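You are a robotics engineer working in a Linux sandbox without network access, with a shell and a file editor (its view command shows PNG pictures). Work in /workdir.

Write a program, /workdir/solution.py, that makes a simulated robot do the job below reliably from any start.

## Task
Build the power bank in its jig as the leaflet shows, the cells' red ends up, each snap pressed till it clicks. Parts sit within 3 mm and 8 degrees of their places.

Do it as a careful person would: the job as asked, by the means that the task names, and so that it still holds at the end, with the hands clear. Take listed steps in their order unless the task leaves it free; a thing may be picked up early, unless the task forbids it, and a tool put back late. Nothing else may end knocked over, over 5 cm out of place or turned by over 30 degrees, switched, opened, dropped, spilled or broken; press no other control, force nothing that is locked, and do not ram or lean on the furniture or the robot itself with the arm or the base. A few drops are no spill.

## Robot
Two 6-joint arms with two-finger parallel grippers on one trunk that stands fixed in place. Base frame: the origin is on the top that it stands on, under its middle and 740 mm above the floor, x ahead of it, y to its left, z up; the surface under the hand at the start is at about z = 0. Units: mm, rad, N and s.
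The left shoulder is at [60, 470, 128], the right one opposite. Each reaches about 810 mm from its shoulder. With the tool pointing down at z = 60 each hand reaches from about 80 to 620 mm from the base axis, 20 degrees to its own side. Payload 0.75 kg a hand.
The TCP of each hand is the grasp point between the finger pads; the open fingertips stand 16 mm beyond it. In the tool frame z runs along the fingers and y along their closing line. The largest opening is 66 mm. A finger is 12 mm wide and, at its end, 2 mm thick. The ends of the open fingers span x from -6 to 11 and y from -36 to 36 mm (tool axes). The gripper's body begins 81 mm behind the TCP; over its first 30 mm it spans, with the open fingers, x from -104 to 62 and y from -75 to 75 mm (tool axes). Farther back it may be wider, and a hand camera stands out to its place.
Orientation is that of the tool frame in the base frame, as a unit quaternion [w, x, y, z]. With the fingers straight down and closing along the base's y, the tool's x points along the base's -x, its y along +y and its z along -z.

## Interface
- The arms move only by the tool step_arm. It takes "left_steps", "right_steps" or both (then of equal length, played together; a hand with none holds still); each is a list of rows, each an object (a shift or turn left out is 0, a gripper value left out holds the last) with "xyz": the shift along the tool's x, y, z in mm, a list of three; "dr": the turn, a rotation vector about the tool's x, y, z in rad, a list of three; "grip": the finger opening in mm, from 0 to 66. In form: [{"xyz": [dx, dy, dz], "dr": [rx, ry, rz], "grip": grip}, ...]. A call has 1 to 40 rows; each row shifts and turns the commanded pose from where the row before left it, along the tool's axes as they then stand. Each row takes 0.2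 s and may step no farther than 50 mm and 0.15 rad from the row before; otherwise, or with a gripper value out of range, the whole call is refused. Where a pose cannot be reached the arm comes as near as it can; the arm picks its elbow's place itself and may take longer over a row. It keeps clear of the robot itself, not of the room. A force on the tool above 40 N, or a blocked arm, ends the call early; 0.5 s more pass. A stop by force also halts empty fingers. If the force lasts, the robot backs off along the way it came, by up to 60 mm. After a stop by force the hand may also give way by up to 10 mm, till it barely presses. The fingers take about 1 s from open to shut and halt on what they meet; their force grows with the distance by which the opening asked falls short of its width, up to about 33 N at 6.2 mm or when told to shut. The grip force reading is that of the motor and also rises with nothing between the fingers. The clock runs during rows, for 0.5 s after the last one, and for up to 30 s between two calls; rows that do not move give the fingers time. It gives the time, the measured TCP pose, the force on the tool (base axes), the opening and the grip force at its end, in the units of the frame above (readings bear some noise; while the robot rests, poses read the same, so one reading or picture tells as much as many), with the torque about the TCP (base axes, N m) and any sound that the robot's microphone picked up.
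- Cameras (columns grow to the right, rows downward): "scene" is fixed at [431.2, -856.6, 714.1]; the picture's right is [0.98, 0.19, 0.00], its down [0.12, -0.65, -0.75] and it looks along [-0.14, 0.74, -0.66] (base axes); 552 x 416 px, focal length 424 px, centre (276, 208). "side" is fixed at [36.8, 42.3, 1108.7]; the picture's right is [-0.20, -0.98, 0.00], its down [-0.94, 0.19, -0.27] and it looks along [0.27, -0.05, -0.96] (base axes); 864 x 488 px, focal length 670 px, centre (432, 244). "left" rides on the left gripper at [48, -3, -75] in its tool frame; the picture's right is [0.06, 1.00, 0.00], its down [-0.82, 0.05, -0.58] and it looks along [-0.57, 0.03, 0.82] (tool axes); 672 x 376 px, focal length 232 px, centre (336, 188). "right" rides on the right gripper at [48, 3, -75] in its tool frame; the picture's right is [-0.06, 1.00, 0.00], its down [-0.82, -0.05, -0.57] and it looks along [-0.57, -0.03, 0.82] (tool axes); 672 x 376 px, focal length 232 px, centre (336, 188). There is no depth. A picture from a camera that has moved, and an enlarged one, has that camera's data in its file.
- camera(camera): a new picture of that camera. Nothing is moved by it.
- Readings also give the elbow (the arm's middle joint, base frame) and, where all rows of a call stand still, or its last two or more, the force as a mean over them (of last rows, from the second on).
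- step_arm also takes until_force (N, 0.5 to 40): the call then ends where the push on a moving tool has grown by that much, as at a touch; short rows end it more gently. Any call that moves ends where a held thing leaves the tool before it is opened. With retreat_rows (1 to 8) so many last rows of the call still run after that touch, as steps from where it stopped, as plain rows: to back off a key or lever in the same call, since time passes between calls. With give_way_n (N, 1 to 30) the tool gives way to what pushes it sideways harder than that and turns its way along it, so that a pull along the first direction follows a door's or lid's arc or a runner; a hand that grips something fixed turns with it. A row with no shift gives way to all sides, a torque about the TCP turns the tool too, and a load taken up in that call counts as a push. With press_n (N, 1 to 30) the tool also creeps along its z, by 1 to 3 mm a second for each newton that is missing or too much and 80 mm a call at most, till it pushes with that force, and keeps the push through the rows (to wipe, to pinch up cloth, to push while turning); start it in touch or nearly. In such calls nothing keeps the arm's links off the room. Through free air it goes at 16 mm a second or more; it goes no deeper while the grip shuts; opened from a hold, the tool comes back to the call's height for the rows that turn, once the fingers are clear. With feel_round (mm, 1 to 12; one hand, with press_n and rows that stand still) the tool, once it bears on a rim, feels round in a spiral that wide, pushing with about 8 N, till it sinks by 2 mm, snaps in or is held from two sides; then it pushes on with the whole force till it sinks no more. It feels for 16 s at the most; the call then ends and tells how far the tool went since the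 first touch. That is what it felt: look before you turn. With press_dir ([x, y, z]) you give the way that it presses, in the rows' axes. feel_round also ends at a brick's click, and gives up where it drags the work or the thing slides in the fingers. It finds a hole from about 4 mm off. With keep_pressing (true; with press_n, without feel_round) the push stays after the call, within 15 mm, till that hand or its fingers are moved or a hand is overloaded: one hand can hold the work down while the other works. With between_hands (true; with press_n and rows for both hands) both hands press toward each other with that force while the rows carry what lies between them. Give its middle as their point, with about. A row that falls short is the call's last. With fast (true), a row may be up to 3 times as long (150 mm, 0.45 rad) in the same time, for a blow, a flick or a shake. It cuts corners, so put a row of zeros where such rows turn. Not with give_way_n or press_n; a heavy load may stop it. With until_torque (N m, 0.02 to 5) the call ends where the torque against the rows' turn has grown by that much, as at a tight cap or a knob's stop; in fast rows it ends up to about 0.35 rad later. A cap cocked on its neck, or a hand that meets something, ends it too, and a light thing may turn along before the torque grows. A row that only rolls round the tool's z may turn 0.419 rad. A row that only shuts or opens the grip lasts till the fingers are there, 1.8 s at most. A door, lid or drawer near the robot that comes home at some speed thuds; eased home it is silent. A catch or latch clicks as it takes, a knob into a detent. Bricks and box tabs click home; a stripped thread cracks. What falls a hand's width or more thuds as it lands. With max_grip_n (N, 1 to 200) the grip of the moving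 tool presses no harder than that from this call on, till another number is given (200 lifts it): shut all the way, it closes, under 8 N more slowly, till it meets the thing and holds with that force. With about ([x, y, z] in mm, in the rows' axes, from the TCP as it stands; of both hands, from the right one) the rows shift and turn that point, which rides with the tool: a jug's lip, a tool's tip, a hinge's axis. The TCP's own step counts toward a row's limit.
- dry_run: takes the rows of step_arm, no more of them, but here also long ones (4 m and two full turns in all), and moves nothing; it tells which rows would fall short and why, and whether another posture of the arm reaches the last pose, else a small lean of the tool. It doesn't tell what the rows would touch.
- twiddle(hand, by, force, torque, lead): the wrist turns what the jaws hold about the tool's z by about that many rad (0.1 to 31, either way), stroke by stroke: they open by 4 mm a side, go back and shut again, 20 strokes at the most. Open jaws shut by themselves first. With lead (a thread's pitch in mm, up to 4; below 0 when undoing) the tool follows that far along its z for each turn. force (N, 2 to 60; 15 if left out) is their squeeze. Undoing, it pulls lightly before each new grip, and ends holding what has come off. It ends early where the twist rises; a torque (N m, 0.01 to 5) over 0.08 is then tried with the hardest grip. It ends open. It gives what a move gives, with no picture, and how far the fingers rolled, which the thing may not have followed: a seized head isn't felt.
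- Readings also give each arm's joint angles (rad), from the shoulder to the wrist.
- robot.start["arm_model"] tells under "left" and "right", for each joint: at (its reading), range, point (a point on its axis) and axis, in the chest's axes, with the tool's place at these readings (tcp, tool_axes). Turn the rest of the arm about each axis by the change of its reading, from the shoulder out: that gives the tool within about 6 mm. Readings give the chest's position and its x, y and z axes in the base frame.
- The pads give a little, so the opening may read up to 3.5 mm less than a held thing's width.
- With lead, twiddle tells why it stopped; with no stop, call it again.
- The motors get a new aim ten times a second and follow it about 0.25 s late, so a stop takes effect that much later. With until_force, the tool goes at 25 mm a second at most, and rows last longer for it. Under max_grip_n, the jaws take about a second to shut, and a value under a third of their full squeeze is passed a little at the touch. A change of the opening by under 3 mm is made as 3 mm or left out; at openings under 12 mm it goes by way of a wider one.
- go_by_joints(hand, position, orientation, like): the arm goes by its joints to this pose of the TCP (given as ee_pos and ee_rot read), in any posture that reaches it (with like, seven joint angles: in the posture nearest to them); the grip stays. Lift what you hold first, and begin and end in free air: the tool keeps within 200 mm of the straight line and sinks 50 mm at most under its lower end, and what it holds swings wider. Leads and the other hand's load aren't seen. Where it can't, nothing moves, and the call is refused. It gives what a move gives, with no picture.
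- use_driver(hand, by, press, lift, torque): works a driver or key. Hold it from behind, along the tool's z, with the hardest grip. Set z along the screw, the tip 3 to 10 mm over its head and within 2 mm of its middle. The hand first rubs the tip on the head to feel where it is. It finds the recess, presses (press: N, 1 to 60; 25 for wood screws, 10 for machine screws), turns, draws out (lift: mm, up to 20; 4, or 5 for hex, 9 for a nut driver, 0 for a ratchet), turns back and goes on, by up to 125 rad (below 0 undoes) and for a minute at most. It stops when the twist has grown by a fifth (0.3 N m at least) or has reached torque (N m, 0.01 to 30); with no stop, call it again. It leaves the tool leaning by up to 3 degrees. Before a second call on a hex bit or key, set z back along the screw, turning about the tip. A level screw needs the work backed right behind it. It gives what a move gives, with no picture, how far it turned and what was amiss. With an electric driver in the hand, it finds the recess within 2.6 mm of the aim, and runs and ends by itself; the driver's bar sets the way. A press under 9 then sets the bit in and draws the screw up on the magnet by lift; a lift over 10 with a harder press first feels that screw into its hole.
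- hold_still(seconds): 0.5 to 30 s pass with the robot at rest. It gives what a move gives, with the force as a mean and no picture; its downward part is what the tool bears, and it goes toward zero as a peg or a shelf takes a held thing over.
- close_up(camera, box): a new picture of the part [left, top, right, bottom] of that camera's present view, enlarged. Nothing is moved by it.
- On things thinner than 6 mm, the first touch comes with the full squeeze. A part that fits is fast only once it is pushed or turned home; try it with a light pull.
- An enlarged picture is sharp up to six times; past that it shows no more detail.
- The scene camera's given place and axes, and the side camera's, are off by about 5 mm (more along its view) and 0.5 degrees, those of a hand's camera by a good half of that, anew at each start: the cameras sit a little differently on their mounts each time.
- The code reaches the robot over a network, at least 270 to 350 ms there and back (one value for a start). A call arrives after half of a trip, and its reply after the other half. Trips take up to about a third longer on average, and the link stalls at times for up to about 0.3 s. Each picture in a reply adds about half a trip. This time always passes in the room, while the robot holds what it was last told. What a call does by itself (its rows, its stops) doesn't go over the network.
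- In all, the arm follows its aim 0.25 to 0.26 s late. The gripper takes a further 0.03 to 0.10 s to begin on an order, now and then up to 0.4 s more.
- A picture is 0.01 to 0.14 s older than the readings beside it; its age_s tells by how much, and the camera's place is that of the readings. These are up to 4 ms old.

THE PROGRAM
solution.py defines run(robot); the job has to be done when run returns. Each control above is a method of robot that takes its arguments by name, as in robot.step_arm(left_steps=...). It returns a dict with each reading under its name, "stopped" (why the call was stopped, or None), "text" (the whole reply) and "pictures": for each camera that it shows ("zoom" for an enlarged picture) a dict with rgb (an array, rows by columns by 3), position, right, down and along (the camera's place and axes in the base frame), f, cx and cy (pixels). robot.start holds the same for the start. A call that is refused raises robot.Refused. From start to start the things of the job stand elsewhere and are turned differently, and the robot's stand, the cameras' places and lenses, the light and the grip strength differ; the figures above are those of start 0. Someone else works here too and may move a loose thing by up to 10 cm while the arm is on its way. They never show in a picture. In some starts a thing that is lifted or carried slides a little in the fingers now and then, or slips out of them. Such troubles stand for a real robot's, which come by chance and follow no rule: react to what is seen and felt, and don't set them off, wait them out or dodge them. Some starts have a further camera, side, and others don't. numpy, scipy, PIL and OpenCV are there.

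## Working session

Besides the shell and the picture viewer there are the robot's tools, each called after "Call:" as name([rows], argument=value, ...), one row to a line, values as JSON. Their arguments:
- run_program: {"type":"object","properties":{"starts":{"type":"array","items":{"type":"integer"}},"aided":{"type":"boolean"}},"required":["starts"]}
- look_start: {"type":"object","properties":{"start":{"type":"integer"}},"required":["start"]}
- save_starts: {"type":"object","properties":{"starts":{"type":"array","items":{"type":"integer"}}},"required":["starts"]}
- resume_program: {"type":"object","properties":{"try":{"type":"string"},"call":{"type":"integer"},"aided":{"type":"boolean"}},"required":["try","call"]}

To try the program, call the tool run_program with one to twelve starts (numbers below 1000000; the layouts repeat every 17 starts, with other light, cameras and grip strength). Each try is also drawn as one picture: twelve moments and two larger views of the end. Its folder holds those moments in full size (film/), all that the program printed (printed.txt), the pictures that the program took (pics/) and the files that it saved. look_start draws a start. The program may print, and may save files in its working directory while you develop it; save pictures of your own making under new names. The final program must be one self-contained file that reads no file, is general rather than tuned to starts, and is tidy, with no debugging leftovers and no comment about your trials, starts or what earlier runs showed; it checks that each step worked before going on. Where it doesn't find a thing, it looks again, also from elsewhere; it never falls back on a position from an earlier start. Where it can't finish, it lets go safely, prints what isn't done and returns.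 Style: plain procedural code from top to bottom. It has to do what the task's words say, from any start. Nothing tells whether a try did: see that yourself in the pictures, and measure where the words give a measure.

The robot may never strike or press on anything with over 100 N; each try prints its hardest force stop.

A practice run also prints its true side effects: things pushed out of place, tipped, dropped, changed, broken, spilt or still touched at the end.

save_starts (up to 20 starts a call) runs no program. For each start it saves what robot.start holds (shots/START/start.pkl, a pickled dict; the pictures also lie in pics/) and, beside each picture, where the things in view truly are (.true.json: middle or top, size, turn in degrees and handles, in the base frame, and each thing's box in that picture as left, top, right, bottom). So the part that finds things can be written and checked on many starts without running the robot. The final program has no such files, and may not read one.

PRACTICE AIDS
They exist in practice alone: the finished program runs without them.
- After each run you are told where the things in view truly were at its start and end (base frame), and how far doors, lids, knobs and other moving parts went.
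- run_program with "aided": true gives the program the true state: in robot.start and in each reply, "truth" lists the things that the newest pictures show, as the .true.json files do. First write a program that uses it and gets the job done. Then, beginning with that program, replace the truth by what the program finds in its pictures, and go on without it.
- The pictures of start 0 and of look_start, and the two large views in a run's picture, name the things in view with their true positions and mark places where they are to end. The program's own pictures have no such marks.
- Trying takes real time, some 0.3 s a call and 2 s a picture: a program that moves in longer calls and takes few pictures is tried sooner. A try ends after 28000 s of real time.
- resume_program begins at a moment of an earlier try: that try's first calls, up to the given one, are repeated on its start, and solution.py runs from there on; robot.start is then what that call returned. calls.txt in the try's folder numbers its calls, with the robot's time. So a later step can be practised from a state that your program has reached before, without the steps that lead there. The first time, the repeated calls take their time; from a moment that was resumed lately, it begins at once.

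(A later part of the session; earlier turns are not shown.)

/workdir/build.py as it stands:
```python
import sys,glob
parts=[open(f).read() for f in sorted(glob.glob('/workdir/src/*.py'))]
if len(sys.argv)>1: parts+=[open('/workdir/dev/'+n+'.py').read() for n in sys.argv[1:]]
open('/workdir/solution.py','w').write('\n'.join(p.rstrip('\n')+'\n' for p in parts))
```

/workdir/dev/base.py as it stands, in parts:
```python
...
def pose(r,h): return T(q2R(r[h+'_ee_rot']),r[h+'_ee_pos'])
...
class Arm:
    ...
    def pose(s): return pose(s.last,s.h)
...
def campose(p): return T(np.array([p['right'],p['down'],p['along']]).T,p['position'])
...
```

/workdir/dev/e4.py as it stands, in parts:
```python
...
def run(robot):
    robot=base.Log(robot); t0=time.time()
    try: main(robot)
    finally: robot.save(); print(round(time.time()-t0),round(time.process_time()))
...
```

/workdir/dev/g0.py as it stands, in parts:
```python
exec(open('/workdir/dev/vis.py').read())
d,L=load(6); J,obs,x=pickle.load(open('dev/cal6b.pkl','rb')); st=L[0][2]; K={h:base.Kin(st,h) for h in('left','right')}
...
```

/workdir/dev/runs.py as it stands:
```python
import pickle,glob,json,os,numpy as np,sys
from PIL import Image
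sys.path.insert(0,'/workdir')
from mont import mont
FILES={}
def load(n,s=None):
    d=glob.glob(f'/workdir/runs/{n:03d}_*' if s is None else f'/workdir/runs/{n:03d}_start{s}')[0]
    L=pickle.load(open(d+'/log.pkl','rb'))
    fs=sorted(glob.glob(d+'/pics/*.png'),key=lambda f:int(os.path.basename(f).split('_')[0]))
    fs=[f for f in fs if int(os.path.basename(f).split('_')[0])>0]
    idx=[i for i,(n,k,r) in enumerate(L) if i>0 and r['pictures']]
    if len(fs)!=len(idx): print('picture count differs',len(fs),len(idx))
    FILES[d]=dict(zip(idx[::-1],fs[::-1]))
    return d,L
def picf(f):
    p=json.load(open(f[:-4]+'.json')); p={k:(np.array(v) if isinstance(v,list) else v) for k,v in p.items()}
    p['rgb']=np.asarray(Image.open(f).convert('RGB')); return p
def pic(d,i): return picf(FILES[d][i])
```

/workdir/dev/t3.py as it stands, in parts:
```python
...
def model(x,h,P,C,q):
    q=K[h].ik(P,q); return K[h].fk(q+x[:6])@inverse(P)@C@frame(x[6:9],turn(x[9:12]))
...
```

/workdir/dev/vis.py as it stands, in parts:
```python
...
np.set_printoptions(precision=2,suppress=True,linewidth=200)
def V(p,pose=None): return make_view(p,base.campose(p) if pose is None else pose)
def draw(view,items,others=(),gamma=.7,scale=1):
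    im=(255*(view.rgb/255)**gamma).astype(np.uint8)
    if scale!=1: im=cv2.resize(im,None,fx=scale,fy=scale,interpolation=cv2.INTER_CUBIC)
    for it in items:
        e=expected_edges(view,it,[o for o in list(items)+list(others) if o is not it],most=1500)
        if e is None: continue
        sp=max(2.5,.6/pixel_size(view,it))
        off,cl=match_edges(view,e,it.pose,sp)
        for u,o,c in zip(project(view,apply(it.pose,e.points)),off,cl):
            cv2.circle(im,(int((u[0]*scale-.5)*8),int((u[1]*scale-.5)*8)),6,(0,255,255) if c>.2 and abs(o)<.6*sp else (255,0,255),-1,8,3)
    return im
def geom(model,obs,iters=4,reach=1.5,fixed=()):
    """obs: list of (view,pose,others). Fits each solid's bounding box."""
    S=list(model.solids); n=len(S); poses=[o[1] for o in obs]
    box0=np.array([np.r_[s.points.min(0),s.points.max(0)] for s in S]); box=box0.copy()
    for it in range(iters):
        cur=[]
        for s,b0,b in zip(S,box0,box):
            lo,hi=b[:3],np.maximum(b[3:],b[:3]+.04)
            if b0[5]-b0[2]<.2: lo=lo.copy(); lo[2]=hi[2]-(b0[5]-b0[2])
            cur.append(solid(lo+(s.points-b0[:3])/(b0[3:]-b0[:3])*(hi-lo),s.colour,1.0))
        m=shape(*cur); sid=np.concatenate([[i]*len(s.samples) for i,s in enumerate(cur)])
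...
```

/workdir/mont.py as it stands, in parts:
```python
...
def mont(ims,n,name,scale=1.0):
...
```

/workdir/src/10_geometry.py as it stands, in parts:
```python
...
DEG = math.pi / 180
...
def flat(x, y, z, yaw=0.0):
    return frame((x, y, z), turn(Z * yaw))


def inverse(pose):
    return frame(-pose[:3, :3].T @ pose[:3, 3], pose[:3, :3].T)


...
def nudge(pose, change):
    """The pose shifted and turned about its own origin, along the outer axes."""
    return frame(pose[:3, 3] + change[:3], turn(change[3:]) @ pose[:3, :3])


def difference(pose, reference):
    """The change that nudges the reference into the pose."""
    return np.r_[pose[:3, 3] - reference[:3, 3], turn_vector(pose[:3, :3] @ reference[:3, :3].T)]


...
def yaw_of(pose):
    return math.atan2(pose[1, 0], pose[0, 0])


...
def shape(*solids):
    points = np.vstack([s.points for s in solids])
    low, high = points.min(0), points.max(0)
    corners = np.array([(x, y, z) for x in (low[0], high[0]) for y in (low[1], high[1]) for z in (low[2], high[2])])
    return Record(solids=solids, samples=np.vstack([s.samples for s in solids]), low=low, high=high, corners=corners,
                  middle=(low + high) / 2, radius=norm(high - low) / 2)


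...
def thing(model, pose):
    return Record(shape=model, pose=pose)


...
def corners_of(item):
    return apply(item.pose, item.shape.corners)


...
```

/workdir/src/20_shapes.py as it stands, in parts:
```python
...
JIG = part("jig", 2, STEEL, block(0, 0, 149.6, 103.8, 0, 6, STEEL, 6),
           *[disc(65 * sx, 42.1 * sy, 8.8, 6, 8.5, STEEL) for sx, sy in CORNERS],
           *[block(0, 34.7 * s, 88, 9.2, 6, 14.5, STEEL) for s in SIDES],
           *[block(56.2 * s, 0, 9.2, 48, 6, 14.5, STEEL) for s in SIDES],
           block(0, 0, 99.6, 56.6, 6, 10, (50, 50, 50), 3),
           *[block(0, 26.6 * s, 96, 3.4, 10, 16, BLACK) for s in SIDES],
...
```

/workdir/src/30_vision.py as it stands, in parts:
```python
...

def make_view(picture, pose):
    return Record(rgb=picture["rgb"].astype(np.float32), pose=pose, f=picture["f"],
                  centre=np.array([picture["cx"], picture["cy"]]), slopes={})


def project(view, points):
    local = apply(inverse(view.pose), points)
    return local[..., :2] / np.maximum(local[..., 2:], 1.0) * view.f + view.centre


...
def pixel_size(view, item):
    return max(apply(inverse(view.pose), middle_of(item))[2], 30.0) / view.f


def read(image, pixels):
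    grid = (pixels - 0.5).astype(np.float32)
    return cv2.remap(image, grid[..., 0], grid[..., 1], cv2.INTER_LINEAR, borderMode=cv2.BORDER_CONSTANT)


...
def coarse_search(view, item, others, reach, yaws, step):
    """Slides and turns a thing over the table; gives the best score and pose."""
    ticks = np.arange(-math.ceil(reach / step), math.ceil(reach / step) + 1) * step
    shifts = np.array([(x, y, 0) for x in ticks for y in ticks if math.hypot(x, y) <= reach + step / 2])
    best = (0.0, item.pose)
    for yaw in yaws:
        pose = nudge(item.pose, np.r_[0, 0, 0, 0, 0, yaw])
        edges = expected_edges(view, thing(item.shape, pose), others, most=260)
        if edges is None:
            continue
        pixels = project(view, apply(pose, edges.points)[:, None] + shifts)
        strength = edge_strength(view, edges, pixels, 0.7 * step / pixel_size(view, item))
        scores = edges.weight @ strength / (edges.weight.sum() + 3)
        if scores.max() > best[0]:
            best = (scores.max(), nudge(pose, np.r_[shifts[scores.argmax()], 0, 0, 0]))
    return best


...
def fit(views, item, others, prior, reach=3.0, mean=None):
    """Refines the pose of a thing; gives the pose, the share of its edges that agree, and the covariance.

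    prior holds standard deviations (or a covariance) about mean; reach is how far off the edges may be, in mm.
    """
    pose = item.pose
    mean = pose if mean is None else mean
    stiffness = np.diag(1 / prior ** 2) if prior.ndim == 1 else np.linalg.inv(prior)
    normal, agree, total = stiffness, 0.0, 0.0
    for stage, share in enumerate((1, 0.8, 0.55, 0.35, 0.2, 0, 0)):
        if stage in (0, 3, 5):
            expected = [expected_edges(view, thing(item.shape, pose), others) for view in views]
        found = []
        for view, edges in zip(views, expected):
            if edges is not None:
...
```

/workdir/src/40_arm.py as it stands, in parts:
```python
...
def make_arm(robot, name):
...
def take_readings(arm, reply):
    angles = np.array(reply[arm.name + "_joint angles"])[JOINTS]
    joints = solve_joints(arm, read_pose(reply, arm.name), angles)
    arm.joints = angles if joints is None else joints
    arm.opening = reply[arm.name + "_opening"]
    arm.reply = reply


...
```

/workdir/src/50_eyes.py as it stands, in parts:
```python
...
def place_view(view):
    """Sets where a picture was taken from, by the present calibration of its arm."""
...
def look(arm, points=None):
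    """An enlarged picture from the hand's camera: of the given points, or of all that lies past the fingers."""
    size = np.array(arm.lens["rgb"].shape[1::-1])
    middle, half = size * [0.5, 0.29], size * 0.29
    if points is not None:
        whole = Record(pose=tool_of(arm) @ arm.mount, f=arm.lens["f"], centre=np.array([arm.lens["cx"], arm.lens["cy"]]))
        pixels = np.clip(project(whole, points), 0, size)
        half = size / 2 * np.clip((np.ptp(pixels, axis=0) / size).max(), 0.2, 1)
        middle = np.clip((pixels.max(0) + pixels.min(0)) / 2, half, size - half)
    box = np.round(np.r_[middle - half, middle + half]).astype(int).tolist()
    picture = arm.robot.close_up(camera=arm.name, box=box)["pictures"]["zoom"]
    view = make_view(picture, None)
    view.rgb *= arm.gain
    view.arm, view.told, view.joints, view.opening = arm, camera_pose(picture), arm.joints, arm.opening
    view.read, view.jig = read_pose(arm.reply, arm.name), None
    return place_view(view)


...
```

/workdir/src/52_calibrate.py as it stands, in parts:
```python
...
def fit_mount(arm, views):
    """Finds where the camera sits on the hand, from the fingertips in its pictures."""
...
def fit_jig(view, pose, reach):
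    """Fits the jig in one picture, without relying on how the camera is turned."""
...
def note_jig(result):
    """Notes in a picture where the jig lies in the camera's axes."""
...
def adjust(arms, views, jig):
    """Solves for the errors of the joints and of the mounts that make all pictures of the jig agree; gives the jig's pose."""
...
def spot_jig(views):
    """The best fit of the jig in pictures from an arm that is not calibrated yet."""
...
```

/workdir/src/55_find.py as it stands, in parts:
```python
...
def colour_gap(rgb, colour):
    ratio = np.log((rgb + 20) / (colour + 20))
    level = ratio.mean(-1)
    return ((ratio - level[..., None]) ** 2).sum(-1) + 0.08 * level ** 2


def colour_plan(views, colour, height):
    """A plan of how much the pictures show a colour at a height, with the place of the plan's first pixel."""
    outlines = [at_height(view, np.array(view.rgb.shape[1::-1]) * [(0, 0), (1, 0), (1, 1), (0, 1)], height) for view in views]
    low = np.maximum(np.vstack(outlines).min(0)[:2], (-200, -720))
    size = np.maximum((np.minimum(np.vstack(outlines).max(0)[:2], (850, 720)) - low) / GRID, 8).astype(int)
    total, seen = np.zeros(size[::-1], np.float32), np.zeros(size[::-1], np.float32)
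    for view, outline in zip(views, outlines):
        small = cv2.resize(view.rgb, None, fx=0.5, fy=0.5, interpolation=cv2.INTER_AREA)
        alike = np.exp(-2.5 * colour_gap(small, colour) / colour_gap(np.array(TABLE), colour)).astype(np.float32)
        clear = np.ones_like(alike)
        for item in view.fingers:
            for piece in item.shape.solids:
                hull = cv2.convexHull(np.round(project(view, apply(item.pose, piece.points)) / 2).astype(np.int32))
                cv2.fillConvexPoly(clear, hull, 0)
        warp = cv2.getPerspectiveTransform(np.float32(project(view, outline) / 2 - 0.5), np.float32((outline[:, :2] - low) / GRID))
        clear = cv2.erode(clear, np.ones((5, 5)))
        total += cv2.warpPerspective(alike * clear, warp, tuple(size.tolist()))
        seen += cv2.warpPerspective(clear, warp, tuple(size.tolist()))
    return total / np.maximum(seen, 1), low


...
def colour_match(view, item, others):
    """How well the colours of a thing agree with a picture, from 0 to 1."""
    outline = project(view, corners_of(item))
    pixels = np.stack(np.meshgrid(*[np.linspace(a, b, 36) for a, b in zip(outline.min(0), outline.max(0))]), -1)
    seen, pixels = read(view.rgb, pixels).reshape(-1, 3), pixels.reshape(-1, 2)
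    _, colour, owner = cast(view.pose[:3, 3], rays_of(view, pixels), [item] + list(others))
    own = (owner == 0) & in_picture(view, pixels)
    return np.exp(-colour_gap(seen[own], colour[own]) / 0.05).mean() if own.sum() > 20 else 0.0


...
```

```bash
cd /workdir && python3 -c "
from PIL import Image;import glob
print([Image.open(f).size for f in sorted(glob.glob('runs/010_start17/pics/*.png'))[4:8]])"; du -sh runs; df -h /workdir | tail -1
python3 - <<'E'
p='src/30_vision.py'; s=open(p).read()
s=s.replace('''def make_view(picture, pose):
    return Record(rgb=picture["rgb"].astype(np.float32), pose=pose, f=picture["f"],
                  centre=np.array([picture["cx"], picture["cy"]]), slopes={})
''','''def make_view(picture, pose, gain):
    return Record(rgb=cv2.transform(picture["rgb"], np.diag(gain)), pose=pose, f=picture["f"],
                  centre=np.array([picture["cx"], picture["cy"]]))
''')
s=s.replace('''def read(image, pixels):''','''def cutout(view, item, margin, finest):
    """The part of a picture round a thing, with pixels not much finer than asked for (both in mm)."""
    size, pixels = pixel_size(view, item), project(view, corners_of(item))
    bounds, shrink = np.array(view.rgb.shape[1::-1]), max(1, int(finest / size))
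    pad = 1.4 * margin / size + 12 * shrink
    low = np.clip(pixels.min(0) - pad, 0, bounds - 8 * shrink).astype(int)
    count = np.maximum((np.minimum(pixels.max(0) + pad, bounds) - low) // shrink, 8).astype(int)
    rgb = view.rgb[low[1]:low[1] + count[1] * shrink, low[0]:low[0] + count[0] * shrink]
    return Record(rgb=cv2.resize(rgb, count.tolist(), interpolation=cv2.INTER_AREA).astype(np.float32), pose=view.pose,
                  f=view.f / shrink, centre=(view.centre - low) / shrink, slopes={})


def read(image, pixels):''')
s=s.replace('''    best = (0.0, item.pose)
''','''    best, view = (0.0, item.pose), cutout(view, item, reach + item.shape.radius * max(np.abs(yaws)), 0.6 * step)
''')
s=s.replace('''    pose = item.pose
    mean = pose if''','''    pose, views = item.pose, [cutout(view, item, 2 * reach, reach / 7) for view in views]
    mean = pose if''')
open(p,'w').write(s)
p='src/50_eyes.py'; s=open(p).read()
s=s.replace('''    view = make_view(picture, None)
    view.rgb *= arm.gain
''','''    view = make_view(picture, None, arm.gain)
''')
open(p,'w').write(s)
p='src/55_find.py'; s=open(p).read()
s=s.replace("colour_gap(small, colour) /","colour_gap(small.astype(np.float32), colour) /")
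s=s.replace("seen, pixels = read(view.rgb, pixels).reshape(-1, 3), pixels","seen, pixels = read(view.rgb, pixels).reshape(-1, 3).astype(float), pixels")
open(p,'w').write(s)
p='dev/vis.py'; s=open(p).read()
s=s.replace("base.campose(p) if pose is None else pose)","base.campose(p) if pose is None else pose,np.ones(3))")
s=s.replace("    im=(255*(view.rgb/255)**gamma)","    view=Record(**{**vars(view),'rgb':view.rgb.astype(np.float32),'slopes':{}})\n    im=(255*(view.rgb/255)**gamma)")
s=s.replace("    S=list(model.solids);","    obs=[(Record(**{**vars(v),'rgb':v.rgb.astype(np.float32),'slopes':{}}),p,o) for v,p,o in obs]\n    S=list(model.solids);")
open(p,'w').write(s)
E
cat > dev/s0.py <<'E'
exec(open('/workdir/dev/vis.py').read())
import time
def truth_of(st):
    t=st['truth']; return t['things'] if isinstance(t,dict) else t
def survey_of(n,s):
    d,L=load(n,s); st=L[0][2]; st=dict(st,pictures={h:picf(f'{d}/pics/000_{h}.png') for h in('left','right')})
    A={h:make_arm(Record(start=st),h) for h in('left','right')}; views=[]
    for i,(nm,k,r) in enumerate(L):
        if nm=='close_up':
            a=A[k['camera']]; p=pic(d,i); a.robot.close_up=lambda **k:{'pictures':{'zoom':p}}; views.append(look(a)); views[-1].tag=r['tag']
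        elif i:
            for a in A.values(): take_readings(a,r)
    return A,views,truth_of(st)
def calibrated(n,s,verbose=False):
    A,views,tr=survey_of(n,s); t0=time.process_time(); arms=list(A.values())
    for a in arms:
        own=[v for v in views if v.arm is a]; a.told_mount=nudge(a.told_mount,np.mean([difference(inverse(v.read)@v.told,a.told_mount) for v in own],0)); a.mount=a.told_mount
        q=fit_mount(a,own[:4]); a.first_mount=a.mount
    for v in views: place_view(v)
    t1=time.process_time()
    best=spot_jig([v for v in views if v.tag=='survey'])[0]; note_jig(best); jig=adjust(arms,views,flat(*best.pose[:2,3],0,yaw_of(best.pose))); sc=[best.score]
    t2=time.process_time()
    for v in views:
        if v.tag!='cal': continue
        r=fit_jig(v,jig,25)
        if r.score<.5: r=max([r]+spot_jig([v]),key=lambda r:r.score)
        sc.append(r.score)
        if r.score>.4: note_jig(r); jig=adjust(arms,views,jig)
    if verbose: print(np.round(sc,2),jig[:2,3],round(yaw_of(jig)/DEG,1),np.diff([t0,t1,t2,time.process_time()]))
    return A,views,tr,jig
E
cat > dev/t4.py <<'E'
exec(open('/workdir/dev/s0.py').read())
import cProfile,pstats,resource
cProfile.run('A,views,tr,jig=calibrated(10,17,True)','/tmp/p')
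pstats.Stats('/tmp/p').sort_stats('cumtime').print_stats(22)
print(resource.getrusage(0).ru_maxrss/1e3)
mont([draw(v,[thing(JIG,jig)],v.fingers) for v in views if v.tag=='cal'][:12],3,'view/a.png',.45)
E
python3 dev/t4.py | cut -c1-150
```

```text
[(672, 376), (672, 376), (672, 376), (672, 376)]
284M	runs
/dev/vda        252G  1.8G   80G   3% /
[0.68 0.9  0.82 0.62 0.4  0.66 0.57 0.55 0.65 0.83 0.69 0.47 0.65 0.63] [265.01 -99.23] -89.3 [0.32 4.79 4.92]
Mon Dec 28 03:04:30 2026    /tmp/p

         4177801 function calls (4177209 primitive calls) in 10.443 seconds

   Ordered by: cumulative time
   List reduced from 809 to 22 due to restriction <22>

   ncalls  tottime  percall  cumtime  percall filename:lineno(function)
     11/1    0.000    0.000   10.443   10.443 {built-in method builtins.exec}
        1    0.000    0.000   10.443   10.443 <string>:1(<module>)
        1    0.001    0.001   10.443   10.443 <string>:14(calibrated)
       61    0.005    0.000    5.576    0.091 /workdir/src/52_calibrate.py:17(fit_jig)
        3    0.001    0.000    5.381    1.794 /workdir/src/52_calibrate.py:61(spot_jig)
       14    0.001    0.000    3.061    0.219 /workdir/src/52_calibrate.py:38(adjust)
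      126    0.121    0.001    3.023    0.024 /workdir/src/30_vision.py:137(fit)
     2035    0.071    0.000    2.799    0.001 /workdir/src/52_calibrate.py:49(misses)
       61    0.197    0.003    2.603    0.043 /workdir/src/30_vision.py:96(coarse_search)
      719    0.223    0.000    2.462    0.003 /workdir/src/30_vision.py:59(expected_edges)


175.384
```

View /workdir/view/a.png

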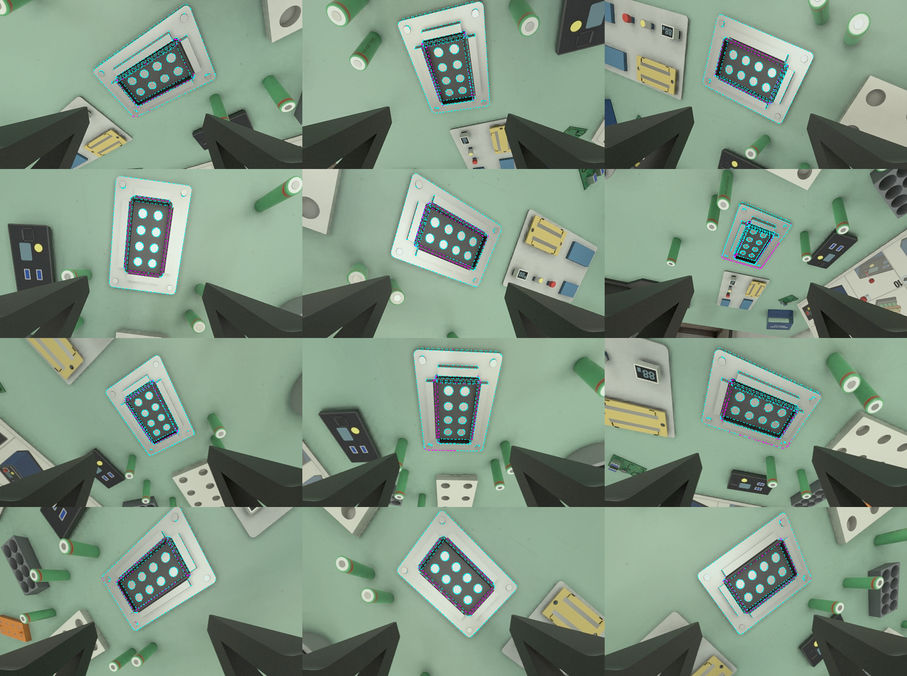

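```bash
cd /workdir
python3 build.py e4
```

```text
(no output)
```

Call:
run_program(starts=[20,21,23,24,25,26,27,28,29,30,31,33], aided=true)

```text
start 20: the program ran to its end; ended at 146 s after 63 calls; force stops 0; side effects: none; picture: runs/011_start20/film.png
truly, at the start (base frame, mm): round cell middle [74.0, -43.0, 33.0], turned -25.0 degrees; round cell middle [285.0, 246.0, 33.0], turned -76.0 degrees; round cell middle [343.0, 215.0, 33.0], turned 156.0 degrees; round cell middle [410.0, 284.0, 33.0], turned -147.0 degrees; round cell middle [342.0, 145.0, 33.0], turned -58.0 degrees; round cell middle [75.0, 280.0, 33.0], turned -18.0 degrees; round cell middle [86.0, 150.0, 33.0], turned 118.0 degrees; round cell middle [107.0, -123.0, 33.0], turned 145.0 degrees; lower cell spacer middle [325.0, -37.0, 13.0], turned 104.0 degrees; upper cell spacer middle [300.0, 371.0, 11.0], turned 117.0 degrees; contact plate middle [266.0, -216.0, 14.0], turned -90.0 degrees; charging circuit middle [125.0, -200.0, 8.0], turned 29.0 degrees; charge display middle [192.0, -184.0, 18.0], turned -90.0 degrees; torch emitter middle [192.0, -234.0, 18.0], turned -90.0 degrees; blue sleeve middle [413.0, -410.0, 28.0], turned 31.0 degrees; top cap middle [361.0, -160.0, 8.0], turned -101.0 degrees
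truly, at the end (base frame, mm): round cell middle [74.0, -43.0, 33.0], turned -25.0 degrees; round cell middle [285.0, 246.0, 33.0], turned -76.0 degrees; round cell middle [343.0, 215.0, 33.0], turned 156.0 degrees; round cell middle [410.0, 284.0, 33.0], turned -147.0 degrees; round cell middle [342.0, 145.0, 33.0], turned -58.0 degrees; round cell middle [75.0, 280.0, 33.0], turned -18.0 degrees; round cell middle [86.0, 150.0, 33.0], turned 118.0 degrees; round cell middle [107.0, -123.0, 33.0], turned 145.0 degrees; lower cell spacer middle [325.0, -37.0, 13.0], turned 104.0 degrees; upper cell spacer middle [300.0, 371.0, 11.0], turned 117.0 degrees; contact plate middle [266.0, -216.0, 14.0], turned -90.0 degrees; charging circuit middle [125.0, -200.0, 8.0], turned 29.0 degrees; charge display middle [192.0, -184.0, 18.0], turned -90.0 degrees; torch emitter middle [192.0, -234.0, 18.0], turned -90.0 degrees; blue sleeve middle [413.0, -410.0, 28.0], turned 31.0 degrees; top cap middle [361.0, -160.0, 8.0], turned -101.0 degrees
[0.65, 0.5, 0.89, 0.76, 0.56, 0.4, 0.66, 0.65, 0.45, 0.81, 0.9, 0.61, 0.42, 0.6, 0.59] [218. -52.] -90.0
111 11

start 21: the program ran to its end; ended at 139 s after 61 calls; force stops 0; side effects: none; picture: runs/011_start21/film.png
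truly, at the start (base frame, mm): round cell middle [533.0, 248.0, 33.0], turned 94.0 degrees; round cell middle [535.0, 142.0, 33.0], turned 83.0 degrees; round cell middle [515.0, 49.0, 33.0], turned 69.0 degrees; round cell middle [227.0, 65.0, 33.0], turned -158.0 degrees; round cell middle [397.0, 401.0, 33.0], turned 155.0 degrees; round cell middle [469.0, 46.0, 33.0], turned -148.0 degrees; round cell middle [198.0, 415.0, 33.0], turned -167.0 degrees; round cell middle [168.0, 118.0, 33.0], turned -162.0 degrees; lower cell spacer middle [487.0, -46.0, 13.0], turned 72.0 degrees; upper cell spacer middle [456.0, 300.0, 11.0], turned -5.0 degrees; contact plate middle [352.0, -144.0, 14.0], turned -86.0 degrees; charging circuit middle [401.0, 53.0, 8.0], turned 100.0 degrees; charge display middle [276.0, -117.0, 18.0], turned -86.0 degrees; torch emitter middle [279.0, -167.0, 18.0], turned -86.0 degrees; blue sleeve middle [503.0, -224.0, 28.0], turned 6.0 degrees; top cap middle [188.0, -254.0, 8.0], turned -109.0 degrees
truly, at the end (base frame, mm): round cell middle [533.0, 248.0, 33.0], turned 94.0 degrees; round cell middle [535.0, 142.0, 33.0], turned 83.0 degrees; round cell middle [515.0, 49.0, 33.0], turned 69.0 degrees; round cell middle [227.0, 65.0, 33.0], turned -158.0 degrees; round cell middle [397.0, 401.0, 33.0], turned 155.0 degrees; round cell middle [469.0, 46.0, 33.0], turned -148.0 degrees; round cell middle [198.0, 415.0, 33.0], turned -167.0 degrees; round cell middle [168.0, 118.0, 33.0], turned -162.0 degrees; lower cell spacer middle [487.0, -46.0, 13.0], turned 72.0 degrees; upper cell spacer middle [456.0, 300.0, 11.0], turned -5.0 degrees; contact plate middle [352.0, -144.0, 14.0], turned -86.0 degrees; charging circuit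 middle [401.0, 53.0, 8.0], turned 100.0 degrees; charge display middle [276.0, -117.0, 18.0], turned -86.0 degrees; torch emitter middle [279.0, -167.0, 18.0], turned -86.0 degrees; blue sleeve middle [503.0, -224.0, 28.0], turned 6.0 degrees; top cap middle [188.0, -254.0, 8.0], turned -109.0 degrees
[0.73, 0.63, 0.85, 0.7, 0.68, 0.45, 0.73, 0.69, -1.0, 0.78, 0.87, 0.66, 0.52, 0.65, 0.65] [317.  48.] -90.1
108 10

start 23: the program ran to its end; ended at 148 s after 63 calls; force stops 0; side effects: none; picture: runs/011_start23/film.png
truly, at the start (base frame, mm): round cell middle [192.0, 27.0, 33.0], turned -38.0 degrees; round cell middle [391.0, -55.0, 33.0], turned 104.0 degrees; round cell middle [227.0, 151.0, 33.0], turned 27.0 degrees; round cell middle [123.0, 10.0, 33.0], turned 61.0 degrees; round cell middle [391.0, 72.0, 33.0], turned 80.0 degrees; round cell middle [223.0, -57.0, 33.0], turned 105.0 degrees; round cell middle [476.0, -55.0, 33.0], turned -179.0 degrees; round cell middle [231.0, -124.0, 33.0], turned -88.0 degrees; lower cell spacer middle [464.0, 61.0, 13.0], turned -78.0 degrees; upper cell spacer middle [497.0, 279.0, 11.0], turned -97.0 degrees; contact plate middle [274.0, -246.0, 14.0], turned -81.0 degrees; charging circuit middle [289.0, -379.0, 20.0], turned 124.0 degrees; charge display middle [196.0, -226.0, 18.0], turned -81.0 degrees; torch emitter middle [203.0, -276.0, 18.0], turned -81.0 degrees; blue sleeve middle [464.0, -347.0, 28.0], turned -110.0 degrees; top cap middle [430.0, -195.0, 8.0], turned -117.0 degrees
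truly, at the end (base frame, mm): round cell middle [192.0, 27.0, 33.0], turned -38.0 degrees; round cell middle [391.0, -55.0, 33.0], turned 104.0 degrees; round cell middle [227.0, 151.0, 33.0], turned 27.0 degrees; round cell middle [123.0, 10.0, 33.0], turned 61.0 degrees; round cell middle [391.0, 72.0, 33.0], turned 80.0 degrees; round cell middle [223.0, -57.0, 33.0], turned 105.0 degrees; round cell middle [476.0, -55.0, 33.0], turned -179.0 degrees; round cell middle [231.0, -124.0, 33.0], turned -88.0 degrees; lower cell spacer middle [464.0, 61.0, 13.0], turned -78.0 degrees; upper cell spacer middle [497.0, 279.0, 11.0], turned -97.0 degrees; contact plate middle [274.0, -246.0, 14.0], turned -81.0 degrees; charging circuit middle [289.0, -379.0, 20.0], turned 124.0 degrees; charge display middle [196.0, -226.0, 18.0], turned -81.0 degrees; torch emitter middle [203.0, -276.0, 18.0], turned -81.0 degrees; blue sleeve middle [464.0, -347.0, 28.0], turned -110.0 degrees; top cap middle [430.0, -195.0, 8.0], turned -117.0 degrees
[0.77, 0.59, 0.83, 0.77, 0.62, 0.4, 0.6, 0.63, 0.48, 0.7, 0.79, 0.74, 0.44, 0.64, 0.63] [317. -50.] -90.5
114 11

start 24: the program ran to its end; ended at 147 s after 63 calls; force stops 0; side effects: none; picture: runs/011_start24/film.png
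truly, at the start (base frame, mm): round cell middle [127.0, -28.0, 33.0], turned -121.0 degrees; round cell middle [384.0, 223.0, 33.0], turned 32.0 degrees; round cell middle [344.0, 114.0, 33.0], turned -27.0 degrees; round cell middle [319.0, -1.0, 33.0], turned 102.0 degrees; round cell middle [133.0, 52.0, 33.0], turned -170.0 degrees; round cell middle [362.0, -51.0, 33.0], turned -128.0 degrees; round cell middle [314.0, 206.0, 33.0], turned -79.0 degrees; round cell middle [403.0, -15.0, 33.0], turned -174.0 degrees; lower cell spacer middle [80.0, 163.0, 13.0], turned -9.0 degrees; upper cell spacer middle [19.0, 317.0, 11.0], turned 92.0 degrees; contact plate middle [266.0, -216.0, 14.0], turned -90.0 degrees; charging circuit middle [373.0, -193.0, 8.0], turned -44.0 degrees; charge display middle [192.0, -184.0, 18.0], turned -90.0 degrees; torch emitter middle [192.0, -234.0, 18.0], turned -90.0 degrees; blue sleeve middle [429.0, -420.0, 28.0], turned -141.0 degrees; top cap middle [65.0, -302.0, 8.0], turned -34.0 degrees
truly, at the end (base frame, mm): round cell middle [127.0, -28.0, 33.0], turned -121.0 degrees; round cell middle [384.0, 223.0, 33.0], turned 32.0 degrees; round cell middle [344.0, 114.0, 33.0], turned -27.0 degrees; round cell middle [319.0, -1.0, 33.0], turned 102.0 degrees; round cell middle [133.0, 52.0, 33.0], turned -170.0 degrees; round cell middle [362.0, -51.0, 33.0], turned -128.0 degrees; round cell middle [314.0, 206.0, 33.0], turned -79.0 degrees; round cell middle [403.0, -15.0, 33.0], turned -174.0 degrees; lower cell spacer middle [80.0, 163.0, 13.0], turned -9.0 degrees; upper cell spacer middle [19.0, 317.0, 11.0], turned 92.0 degrees; contact plate middle [266.0, -216.0, 14.0], turned -90.0 degrees; charging circuit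 middle [373.0, -193.0, 8.0], turned -44.0 degrees; charge display middle [192.0, -184.0, 18.0], turned -90.0 degrees; torch emitter middle [192.0, -234.0, 18.0], turned -90.0 degrees; blue sleeve middle [429.0, -420.0, 28.0], turned -141.0 degrees; top cap middle [65.0, -302.0, 8.0], turned -34.0 degrees
[0.62, 0.53, 0.89, 0.74, 0.57, 0.42, 0.62, 0.59, 0.51, 0.77, 0.9, 0.68, 0.42, 0.62, 0.56] [211. -49.] -89.8
115 11

start 25: the program ran to its end; ended at 141 s after 63 calls; force stops 0; side effects: none; picture: runs/011_start25/film.png
truly, at the start (base frame, mm): round cell middle [63.0, 92.0, 33.0], turned 79.0 degrees; round cell middle [157.0, -70.0, 33.0], turned 67.0 degrees; round cell middle [92.0, -24.0, 33.0], turned -12.0 degrees; round cell middle [367.0, -88.0, 33.0], turned -42.0 degrees; round cell middle [466.0, 108.0, 33.0], turned 28.0 degrees; round cell middle [387.0, 7.0, 33.0], turned -155.0 degrees; round cell middle [108.0, 238.0, 33.0], turned 170.0 degrees; round cell middle [399.0, 186.0, 33.0], turned 124.0 degrees; lower cell spacer middle [488.0, 324.0, 13.0], turned -18.0 degrees; upper cell spacer middle [392.0, 242.0, 11.0], turned 176.0 degrees; contact plate middle [299.0, -227.0, 14.0], turned -91.0 degrees; charging circuit middle [139.0, -193.0, 8.0], turned 48.0 degrees; charge display middle [225.0, -195.0, 18.0], turned -91.0 degrees; blue sleeve middle [421.0, -204.0, 28.0], turned -151.0 degrees; top cap middle [387.0, -487.0, 8.0], turned 63.0 degrees; electronics board middle [262.0, -286.0, 6.0], turned -91.0 degrees
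truly, at the end (base frame, mm): round cell middle [63.0, 92.0, 33.0], turned 79.0 degrees; round cell middle [157.0, -70.0, 33.0], turned 67.0 degrees; round cell middle [92.0, -24.0, 33.0], turned -12.0 degrees; round cell middle [367.0, -88.0, 33.0], turned -42.0 degrees; round cell middle [466.0, 108.0, 33.0], turned 28.0 degrees; round cell middle [387.0, 7.0, 33.0], turned -155.0 degrees; round cell middle [108.0, 238.0, 33.0], turned 170.0 degrees; round cell middle [399.0, 186.0, 33.0], turned 124.0 degrees; lower cell spacer middle [488.0, 324.0, 13.0], turned -18.0 degrees; upper cell spacer middle [392.0, 242.0, 11.0], turned 176.0 degrees; contact plate middle [299.0, -227.0, 14.0], turned -91.0 degrees; charging circuit middle [139.0, -193.0, 8.0], turned 48.0 degrees; charge display middle [225.0, -195.0, 18.0], turned -91.0 degrees; torch emitter middle [225.0, -245.0, 18.0], turned -91.0 degrees; blue sleeve middle [421.0, -204.0, 28.0], turned -151.0 degrees; top cap middle [387.0, -487.0, 8.0], turned 63.0 degrees
[0.69, 0.49, 0.89, 0.78, 0.63, 0.41, 0.63, 0.56, 0.51, 0.77, 0.86, 0.66, 0.46, 0.57, 0.62] [261. -51.] -89.9
109 12

start 26: the program ran to its end; ended at 146 s after 63 calls; force stops 0; side effects: none; picture: runs/011_start26/film.png
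truly, at the start (base frame, mm): round cell middle [149.0, 271.0, 33.0], turned -28.0 degrees; round cell middle [384.0, 64.0, 33.0], turned 59.0 degrees; round cell middle [297.0, 108.0, 9.0], turned 178.0 degrees; round cell middle [419.0, 166.0, 33.0], turned 156.0 degrees; round cell middle [280.0, 411.0, 33.0], turned -13.0 degrees; round cell middle [158.0, 137.0, 33.0], turned -64.0 degrees; round cell middle [360.0, 142.0, 33.0], turned 61.0 degrees; round cell middle [126.0, -25.0, 33.0], turned 138.0 degrees; lower cell spacer middle [450.0, -8.0, 13.0], turned 86.0 degrees; upper cell spacer middle [408.0, 256.0, 11.0], turned 128.0 degrees; contact plate middle [316.0, -166.0, 14.0], turned -90.0 degrees; charging circuit middle [407.0, -132.0, 8.0], turned -44.0 degrees; charge display middle [242.0, -135.0, 18.0], turned -90.0 degrees; torch emitter middle [242.0, -185.0, 18.0], turned -90.0 degrees; blue sleeve middle [434.0, -405.0, 28.0], turned -144.0 degrees; top cap middle [172.0, -311.0, 11.0], turned 146.0 degrees
truly, at the end (base frame, mm): round cell middle [149.0, 271.0, 33.0], turned -28.0 degrees; round cell middle [384.0, 64.0, 33.0], turned 59.0 degrees; round cell middle [297.0, 108.0, 9.0], turned 178.0 degrees; round cell middle [419.0, 166.0, 33.0], turned 156.0 degrees; round cell middle [280.0, 411.0, 33.0], turned -13.0 degrees; round cell middle [158.0, 137.0, 33.0], turned -64.0 degrees; round cell middle [360.0, 142.0, 33.0], turned 61.0 degrees; round cell middle [126.0, -25.0, 33.0], turned 138.0 degrees; lower cell spacer middle [450.0, -8.0, 13.0], turned 86.0 degrees; upper cell spacer middle [408.0, 256.0, 11.0], turned 128.0 degrees; contact plate middle [316.0, -166.0, 14.0], turned -90.0 degrees; charging circuit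 middle [407.0, -132.0, 8.0], turned -44.0 degrees; charge display middle [242.0, -135.0, 18.0], turned -90.0 degrees; torch emitter middle [242.0, -185.0, 18.0], turned -90.0 degrees; blue sleeve middle [434.0, -405.0, 28.0], turned -144.0 degrees; top cap middle [172.0, -311.0, 11.0], turned 146.0 degrees
[0.73, 0.51, 0.85, 0.71, 0.58, 0.39, 0.61, 0.53, 0.5, 0.79, 0.89, 0.59, 0.41, 0.57, 0.62] [266.  -2.] -90.5
112 10

start 27: the program ran to its end; ended at 134 s after 61 calls; force stops 0; side effects: none; picture: runs/011_start27/film.png
truly, at the start (base frame, mm): round cell middle [406.0, 206.0, 33.0], turned -15.0 degrees; round cell middle [472.0, -111.0, 33.0], turned 77.0 degrees; round cell middle [401.0, 386.0, 33.0], turned -58.0 degrees; round cell middle [396.0, 319.0, 33.0], turned -88.0 degrees; round cell middle [282.0, 71.0, 33.0], turned 102.0 degrees; round cell middle [397.0, 107.0, 33.0], turned -31.0 degrees; round cell middle [406.0, 40.0, 33.0], turned -85.0 degrees; round cell middle [213.0, 4.0, 33.0], turned 31.0 degrees; lower cell spacer middle [495.0, 16.0, 13.0], turned 33.0 degrees; upper cell spacer middle [508.0, 252.0, 11.0], turned -72.0 degrees; contact plate middle [375.0, -260.0, 14.0], turned -91.0 degrees; charging circuit middle [226.0, -161.0, 8.0], turned 123.0 degrees; charge display middle [301.0, -228.0, 18.0], turned -91.0 degrees; torch emitter middle [301.0, -278.0, 18.0], turned -91.0 degrees; blue sleeve middle [495.0, -244.0, 28.0], turned -5.0 degrees; top cap middle [88.0, -246.0, 8.0], turned -122.0 degrees
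truly, at the end (base frame, mm): round cell middle [406.0, 206.0, 33.0], turned -15.0 degrees; round cell middle [472.0, -111.0, 33.0], turned 77.0 degrees; round cell middle [401.0, 386.0, 33.0], turned -58.0 degrees; round cell middle [396.0, 319.0, 33.0], turned -88.0 degrees; round cell middle [282.0, 71.0, 33.0], turned 102.0 degrees; round cell middle [397.0, 107.0, 33.0], turned -31.0 degrees; round cell middle [406.0, 40.0, 33.0], turned -85.0 degrees; round cell middle [213.0, 4.0, 33.0], turned 31.0 degrees; lower cell spacer middle [495.0, 16.0, 13.0], turned 33.0 degrees; upper cell spacer middle [508.0, 252.0, 11.0], turned -72.0 degrees; contact plate middle [375.0, -260.0, 14.0], turned -91.0 degrees; charging circuit middle [226.0, -161.0, 8.0], turned 123.0 degrees; charge display middle [301.0, -228.0, 18.0], turned -91.0 degrees; torch emitter middle [301.0, -278.0, 18.0], turned -91.0 degrees; blue sleeve middle [495.0, -244.0, 28.0], turned -5.0 degrees; top cap middle [88.0, -246.0, 8.0], turned -122.0 degrees
[0.82, -1.0, 0.87, 0.81, 0.54, 0.39, 0.61, 0.64, 0.59, 0.65, 0.81, 0.71, 0.48, 0.63, 0.64] [314. -53.] -90.2
107 11

start 28: the program ran to its end; ended at 142 s after 63 calls; force stops 0; side effects: none; picture: runs/011_start28/film.png
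truly, at the start (base frame, mm): round cell middle [471.0, 179.0, 33.0], turned -72.0 degrees; round cell middle [498.0, 291.0, 33.0], turned 148.0 degrees; round cell middle [372.0, 59.0, 33.0], turned -104.0 degrees; round cell middle [420.0, 7.0, 33.0], turned -123.0 degrees; round cell middle [468.0, -118.0, 33.0], turned -168.0 degrees; round cell middle [409.0, -106.0, 33.0], turned 21.0 degrees; round cell middle [384.0, 158.0, 33.0], turned -40.0 degrees; round cell middle [169.0, -148.0, 33.0], turned -28.0 degrees; lower cell spacer middle [140.0, 208.0, 13.0], turned -12.0 degrees; upper cell spacer middle [438.0, 380.0, 11.0], turned 98.0 degrees; contact plate middle [366.0, -216.0, 14.0], turned -90.0 degrees; charging circuit middle [204.0, -373.0, 8.0], turned -66.0 degrees; charge display middle [292.0, -184.0, 18.0], turned -90.0 degrees; torch emitter middle [292.0, -234.0, 18.0], turned -90.0 degrees; blue sleeve middle [509.0, -312.0, 28.0], turned -13.0 degrees; top cap middle [320.0, -477.0, 8.0], turned 40.0 degrees
truly, at the end (base frame, mm): round cell middle [471.0, 179.0, 33.0], turned -72.0 degrees; round cell middle [498.0, 291.0, 33.0], turned 148.0 degrees; round cell middle [372.0, 59.0, 33.0], turned -104.0 degrees; round cell middle [420.0, 7.0, 33.0], turned -123.0 degrees; round cell middle [468.0, -118.0, 33.0], turned -168.0 degrees; round cell middle [409.0, -106.0, 33.0], turned 21.0 degrees; round cell middle [384.0, 158.0, 33.0], turned -40.0 degrees; round cell middle [169.0, -148.0, 33.0], turned -28.0 degrees; lower cell spacer middle [140.0, 208.0, 13.0], turned -12.0 degrees; upper cell spacer middle [438.0, 380.0, 11.0], turned 98.0 degrees; contact plate middle [366.0, -216.0, 14.0], turned -90.0 degrees; charging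 circuit middle [204.0, -373.0, 8.0], turned -66.0 degrees; charge display middle [292.0, -184.0, 18.0], turned -90.0 degrees; torch emitter middle [292.0, -234.0, 18.0], turned -90.0 degrees; blue sleeve middle [509.0, -312.0, 28.0], turned -13.0 degrees; top cap middle [320.0, -477.0, 8.0], turned 40.0 degrees
[0.73, 0.5, 0.89, 0.81, 0.62, 0.4, 0.65, 0.64, 0.56, 0.66, 0.81, 0.77, 0.5, 0.61, 0.63] [318. -52.] -90.1
110 11

start 29: the program ran to its end; ended at 141 s after 63 calls; force stops 0; side effects: none; picture: runs/011_start29/film.png
truly, at the start (base frame, mm): round cell middle [190.0, 362.0, 33.0], turned -103.0 degrees; round cell middle [191.0, 143.0, 33.0], turned 18.0 degrees; round cell middle [178.0, -142.0, 33.0], turned 51.0 degrees; round cell middle [213.0, -72.0, 33.0], turned 121.0 degrees; round cell middle [482.0, -26.0, 33.0], turned -127.0 degrees; round cell middle [215.0, 104.0, 33.0], turned -155.0 degrees; round cell middle [403.0, -39.0, 33.0], turned 29.0 degrees; round cell middle [419.0, -116.0, 33.0], turned -126.0 degrees; lower cell spacer middle [401.0, 371.0, 13.0], turned 54.0 degrees; upper cell spacer middle [437.0, 145.0, 11.0], turned 160.0 degrees; contact plate middle [366.0, -216.0, 14.0], turned -90.0 degrees; charging circuit middle [197.0, -323.0, 8.0], turned -17.0 degrees; charge display middle [292.0, -184.0, 18.0], turned -90.0 degrees; torch emitter middle [292.0, -234.0, 18.0], turned -90.0 degrees; blue sleeve middle [328.0, -479.0, 28.0], turned -153.0 degrees; top cap middle [478.0, -331.0, 8.0], turned -13.0 degrees
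truly, at the end (base frame, mm): round cell middle [190.0, 362.0, 33.0], turned -103.0 degrees; round cell middle [191.0, 143.0, 33.0], turned 18.0 degrees; round cell middle [178.0, -142.0, 33.0], turned 51.0 degrees; round cell middle [213.0, -72.0, 33.0], turned 121.0 degrees; round cell middle [482.0, -26.0, 33.0], turned -127.0 degrees; round cell middle [215.0, 104.0, 33.0], turned -155.0 degrees; round cell middle [403.0, -39.0, 33.0], turned 29.0 degrees; round cell middle [419.0, -116.0, 33.0], turned -126.0 degrees; lower cell spacer middle [401.0, 371.0, 13.0], turned 54.0 degrees; upper cell spacer middle [437.0, 145.0, 11.0], turned 160.0 degrees; contact plate middle [366.0, -216.0, 14.0], turned -90.0 degrees; charging circuit middle [197.0, -323.0, 8.0], turned -17.0 degrees; charge display middle [292.0, -184.0, 18.0], turned -90.0 degrees; torch emitter middle [292.0, -234.0, 18.0], turned -90.0 degrees; blue sleeve middle [328.0, -479.0, 28.0], turned -153.0 degrees; top cap middle [478.0, -331.0, 8.0], turned -13.0 degrees
[0.76, 0.58, 0.88, 0.78, 0.56, 0.44, 0.62, 0.62, 0.57, 0.63, 0.8, 0.73, 0.42, 0.61, 0.61] [321. -50.] -90.1
113 11

start 30: the program ran to its end; ended at 142 s after 61 calls; force stops 0; side effects: none; picture: runs/011_start30/film.png
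truly, at the start (base frame, mm): round cell middle [527.0, 254.0, 33.0], turned -50.0 degrees; round cell middle [87.0, 168.0, 33.0], turned -136.0 degrees; round cell middle [409.0, -148.0, 33.0], turned -146.0 degrees; round cell middle [187.0, -78.0, 33.0], turned -95.0 degrees; round cell middle [436.0, 155.0, 33.0], turned -96.0 degrees; round cell middle [269.0, -213.0, 12.0], turned -154.0 degrees; round cell middle [340.0, 56.0, 33.0], turned -173.0 degrees; round cell middle [175.0, -11.0, 33.0], turned -165.0 degrees; lower cell spacer middle [386.0, -20.0, 13.0], turned 95.0 degrees; upper cell spacer middle [346.0, 285.0, 11.0], turned -2.0 degrees; contact plate middle [314.0, -286.0, 14.0], turned -87.0 degrees; charging circuit middle [361.0, -218.0, 10.0], turned -4.0 degrees; charge display middle [239.0, -258.0, 18.0], turned -87.0 degrees; torch emitter middle [242.0, -308.0, 18.0], turned -87.0 degrees; blue sleeve middle [496.0, -481.0, 28.0], turned -13.0 degrees; top cap middle [112.0, -197.0, 8.0], turned -89.0 degrees
truly, at the end (base frame, mm): round cell middle [527.0, 254.0, 33.0], turned -50.0 degrees; round cell middle [87.0, 168.0, 33.0], turned -136.0 degrees; round cell middle [409.0, -148.0, 33.0], turned -146.0 degrees; round cell middle [187.0, -78.0, 33.0], turned -95.0 degrees; round cell middle [436.0, 155.0, 33.0], turned -96.0 degrees; round cell middle [269.0, -213.0, 12.0], turned -154.0 degrees; round cell middle [340.0, 56.0, 33.0], turned -173.0 degrees; round cell middle [175.0, -11.0, 33.0], turned -165.0 degrees; lower cell spacer middle [386.0, -20.0, 13.0], turned 95.0 degrees; upper cell spacer middle [346.0, 285.0, 11.0], turned -2.0 degrees; contact plate middle [314.0, -286.0, 14.0], turned -87.0 degrees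; charging circuit middle [361.0, -218.0, 10.0], turned -4.0 degrees; charge display middle [239.0, -258.0, 18.0], turned -87.0 degrees; torch emitter middle [242.0, -308.0, 18.0], turned -87.0 degrees; blue sleeve middle [496.0, -481.0, 28.0], turned -13.0 degrees; top cap middle [112.0, -197.0, 8.0], turned -89.0 degrees
[0.63, -1.0, 0.87, 0.83, 0.59, 0.42, 0.65, 0.58, 0.45, 0.66, 0.83, 0.67, 0.44, 0.59, 0.63] [267. -99.] -90.5
109 11

start 31: the program ran to its end; ended at 145 s after 63 calls; force stops 0; side effects: none; picture: runs/011_start31/film.png
truly, at the start (base frame, mm): round cell middle [287.0, 69.0, 33.0], turned -92.0 degrees; round cell middle [320.0, 109.0, 33.0], turned -91.0 degrees; round cell middle [425.0, 257.0, 33.0], turned -70.0 degrees; round cell middle [378.0, 124.0, 33.0], turned -86.0 degrees; round cell middle [117.0, -44.0, 33.0], turned 29.0 degrees; round cell middle [129.0, 38.0, 33.0], turned -70.0 degrees; round cell middle [403.0, 175.0, 33.0], turned 16.0 degrees; round cell middle [123.0, 275.0, 33.0], turned 53.0 degrees; lower cell spacer middle [34.0, 126.0, 13.0], turned -22.0 degrees; upper cell spacer middle [205.0, 356.0, 11.0], turned -160.0 degrees; contact plate middle [300.0, -248.0, 14.0], turned -85.0 degrees; charging circuit middle [419.0, -165.0, 8.0], turned 109.0 degrees; charge display middle [224.0, -224.0, 18.0], turned -85.0 degrees; torch emitter middle [228.0, -273.0, 18.0], turned -85.0 degrees; blue sleeve middle [-43.0, -196.0, 28.0], turned 47.0 degrees; top cap middle [380.0, 30.0, 8.0], turned -36.0 degrees
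truly, at the end (base frame, mm): round cell middle [287.0, 69.0, 33.0], turned -92.0 degrees; round cell middle [320.0, 109.0, 33.0], turned -91.0 degrees; round cell middle [425.0, 257.0, 33.0], turned -70.0 degrees; round cell middle [378.0, 124.0, 33.0], turned -86.0 degrees; round cell middle [117.0, -44.0, 33.0], turned 29.0 degrees; round cell middle [129.0, 38.0, 33.0], turned -70.0 degrees; round cell middle [403.0, 175.0, 33.0], turned 16.0 degrees; round cell middle [123.0, 275.0, 33.0], turned 53.0 degrees; lower cell spacer middle [34.0, 126.0, 13.0], turned -22.0 degrees; upper cell spacer middle [205.0, 356.0, 11.0], turned -160.0 degrees; contact plate middle [300.0, -248.0, 14.0], turned -85.0 degrees; charging circuit middle [419.0, -165.0, 8.0], turned 109.0 degrees; charge display middle [224.0, -224.0, 18.0], turned -85.0 degrees; torch emitter middle [228.0, -273.0, 18.0], turned -85.0 degrees; blue sleeve middle [-43.0, -196.0, 28.0], turned 47.0 degrees; top cap middle [380.0, 30.0, 8.0], turned -36.0 degrees
[0.65, 0.45, 0.9, 0.77, 0.57, 0.43, 0.66, 0.59, 0.5, 0.79, 0.89, 0.65, 0.4, 0.61, 0.57] [215. -49.] -89.4
111 11

start 33: the program ran to its end; ended at 139 s after 61 calls; force stops 0; side effects: none; picture: runs/011_start33/film.png
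truly, at the start (base frame, mm): round cell middle [205.0, 206.0, 33.0], turned 27.0 degrees; round cell middle [364.0, 176.0, 33.0], turned -171.0 degrees; round cell middle [123.0, -35.0, 33.0], turned 49.0 degrees; round cell middle [373.0, 235.0, 33.0], turned -83.0 degrees; round cell middle [403.0, 185.0, 33.0], turned -57.0 degrees; round cell middle [161.0, 279.0, 33.0], turned 69.0 degrees; round cell middle [148.0, 86.0, 33.0], turned -43.0 degrees; round cell middle [374.0, 354.0, 33.0], turned -18.0 degrees; lower cell spacer middle [457.0, 368.0, 13.0], turned -80.0 degrees; upper cell spacer middle [423.0, 75.0, 11.0], turned 90.0 degrees; contact plate middle [337.0, -95.0, 14.0], turned -90.0 degrees; charging circuit middle [163.0, -240.0, 8.0], turned -21.0 degrees; charge display middle [263.0, -63.0, 18.0], turned -90.0 degrees; torch emitter middle [263.0, -113.0, 18.0], turned -90.0 degrees; blue sleeve middle [483.0, -229.0, 28.0], turned -110.0 degrees; top cap middle [337.0, -214.0, 14.0], turned -90.0 degrees
truly, at the end (base frame, mm): round cell middle [205.0, 206.0, 33.0], turned 27.0 degrees; round cell middle [364.0, 176.0, 33.0], turned -171.0 degrees; round cell middle [123.0, -35.0, 33.0], turned 49.0 degrees; round cell middle [373.0, 235.0, 33.0], turned -83.0 degrees; round cell middle [403.0, 185.0, 33.0], turned -57.0 degrees; round cell middle [161.0, 279.0, 33.0], turned 69.0 degrees; round cell middle [148.0, 86.0, 33.0], turned -43.0 degrees; round cell middle [374.0, 354.0, 33.0], turned -18.0 degrees; lower cell spacer middle [457.0, 368.0, 13.0], turned -80.0 degrees; upper cell spacer middle [423.0, 75.0, 11.0], turned 90.0 degrees; contact plate middle [337.0, -95.0, 14.0], turned -90.0 degrees; charging circuit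 middle [163.0, -240.0, 8.0], turned -21.0 degrees; charge display middle [263.0, -63.0, 18.0], turned -90.0 degrees; torch emitter middle [263.0, -113.0, 18.0], turned -90.0 degrees; blue sleeve middle [483.0, -229.0, 28.0], turned -110.0 degrees; top cap middle [337.0, -214.0, 14.0], turned -90.0 degrees
[0.71, 0.53, 0.85, 0.68, 0.61, 0.38, 0.67, 0.62, -1.0, 0.72, 0.85, 0.65, 0.38, 0.63, 0.54] [271.  96.] -90.6
107 11
```

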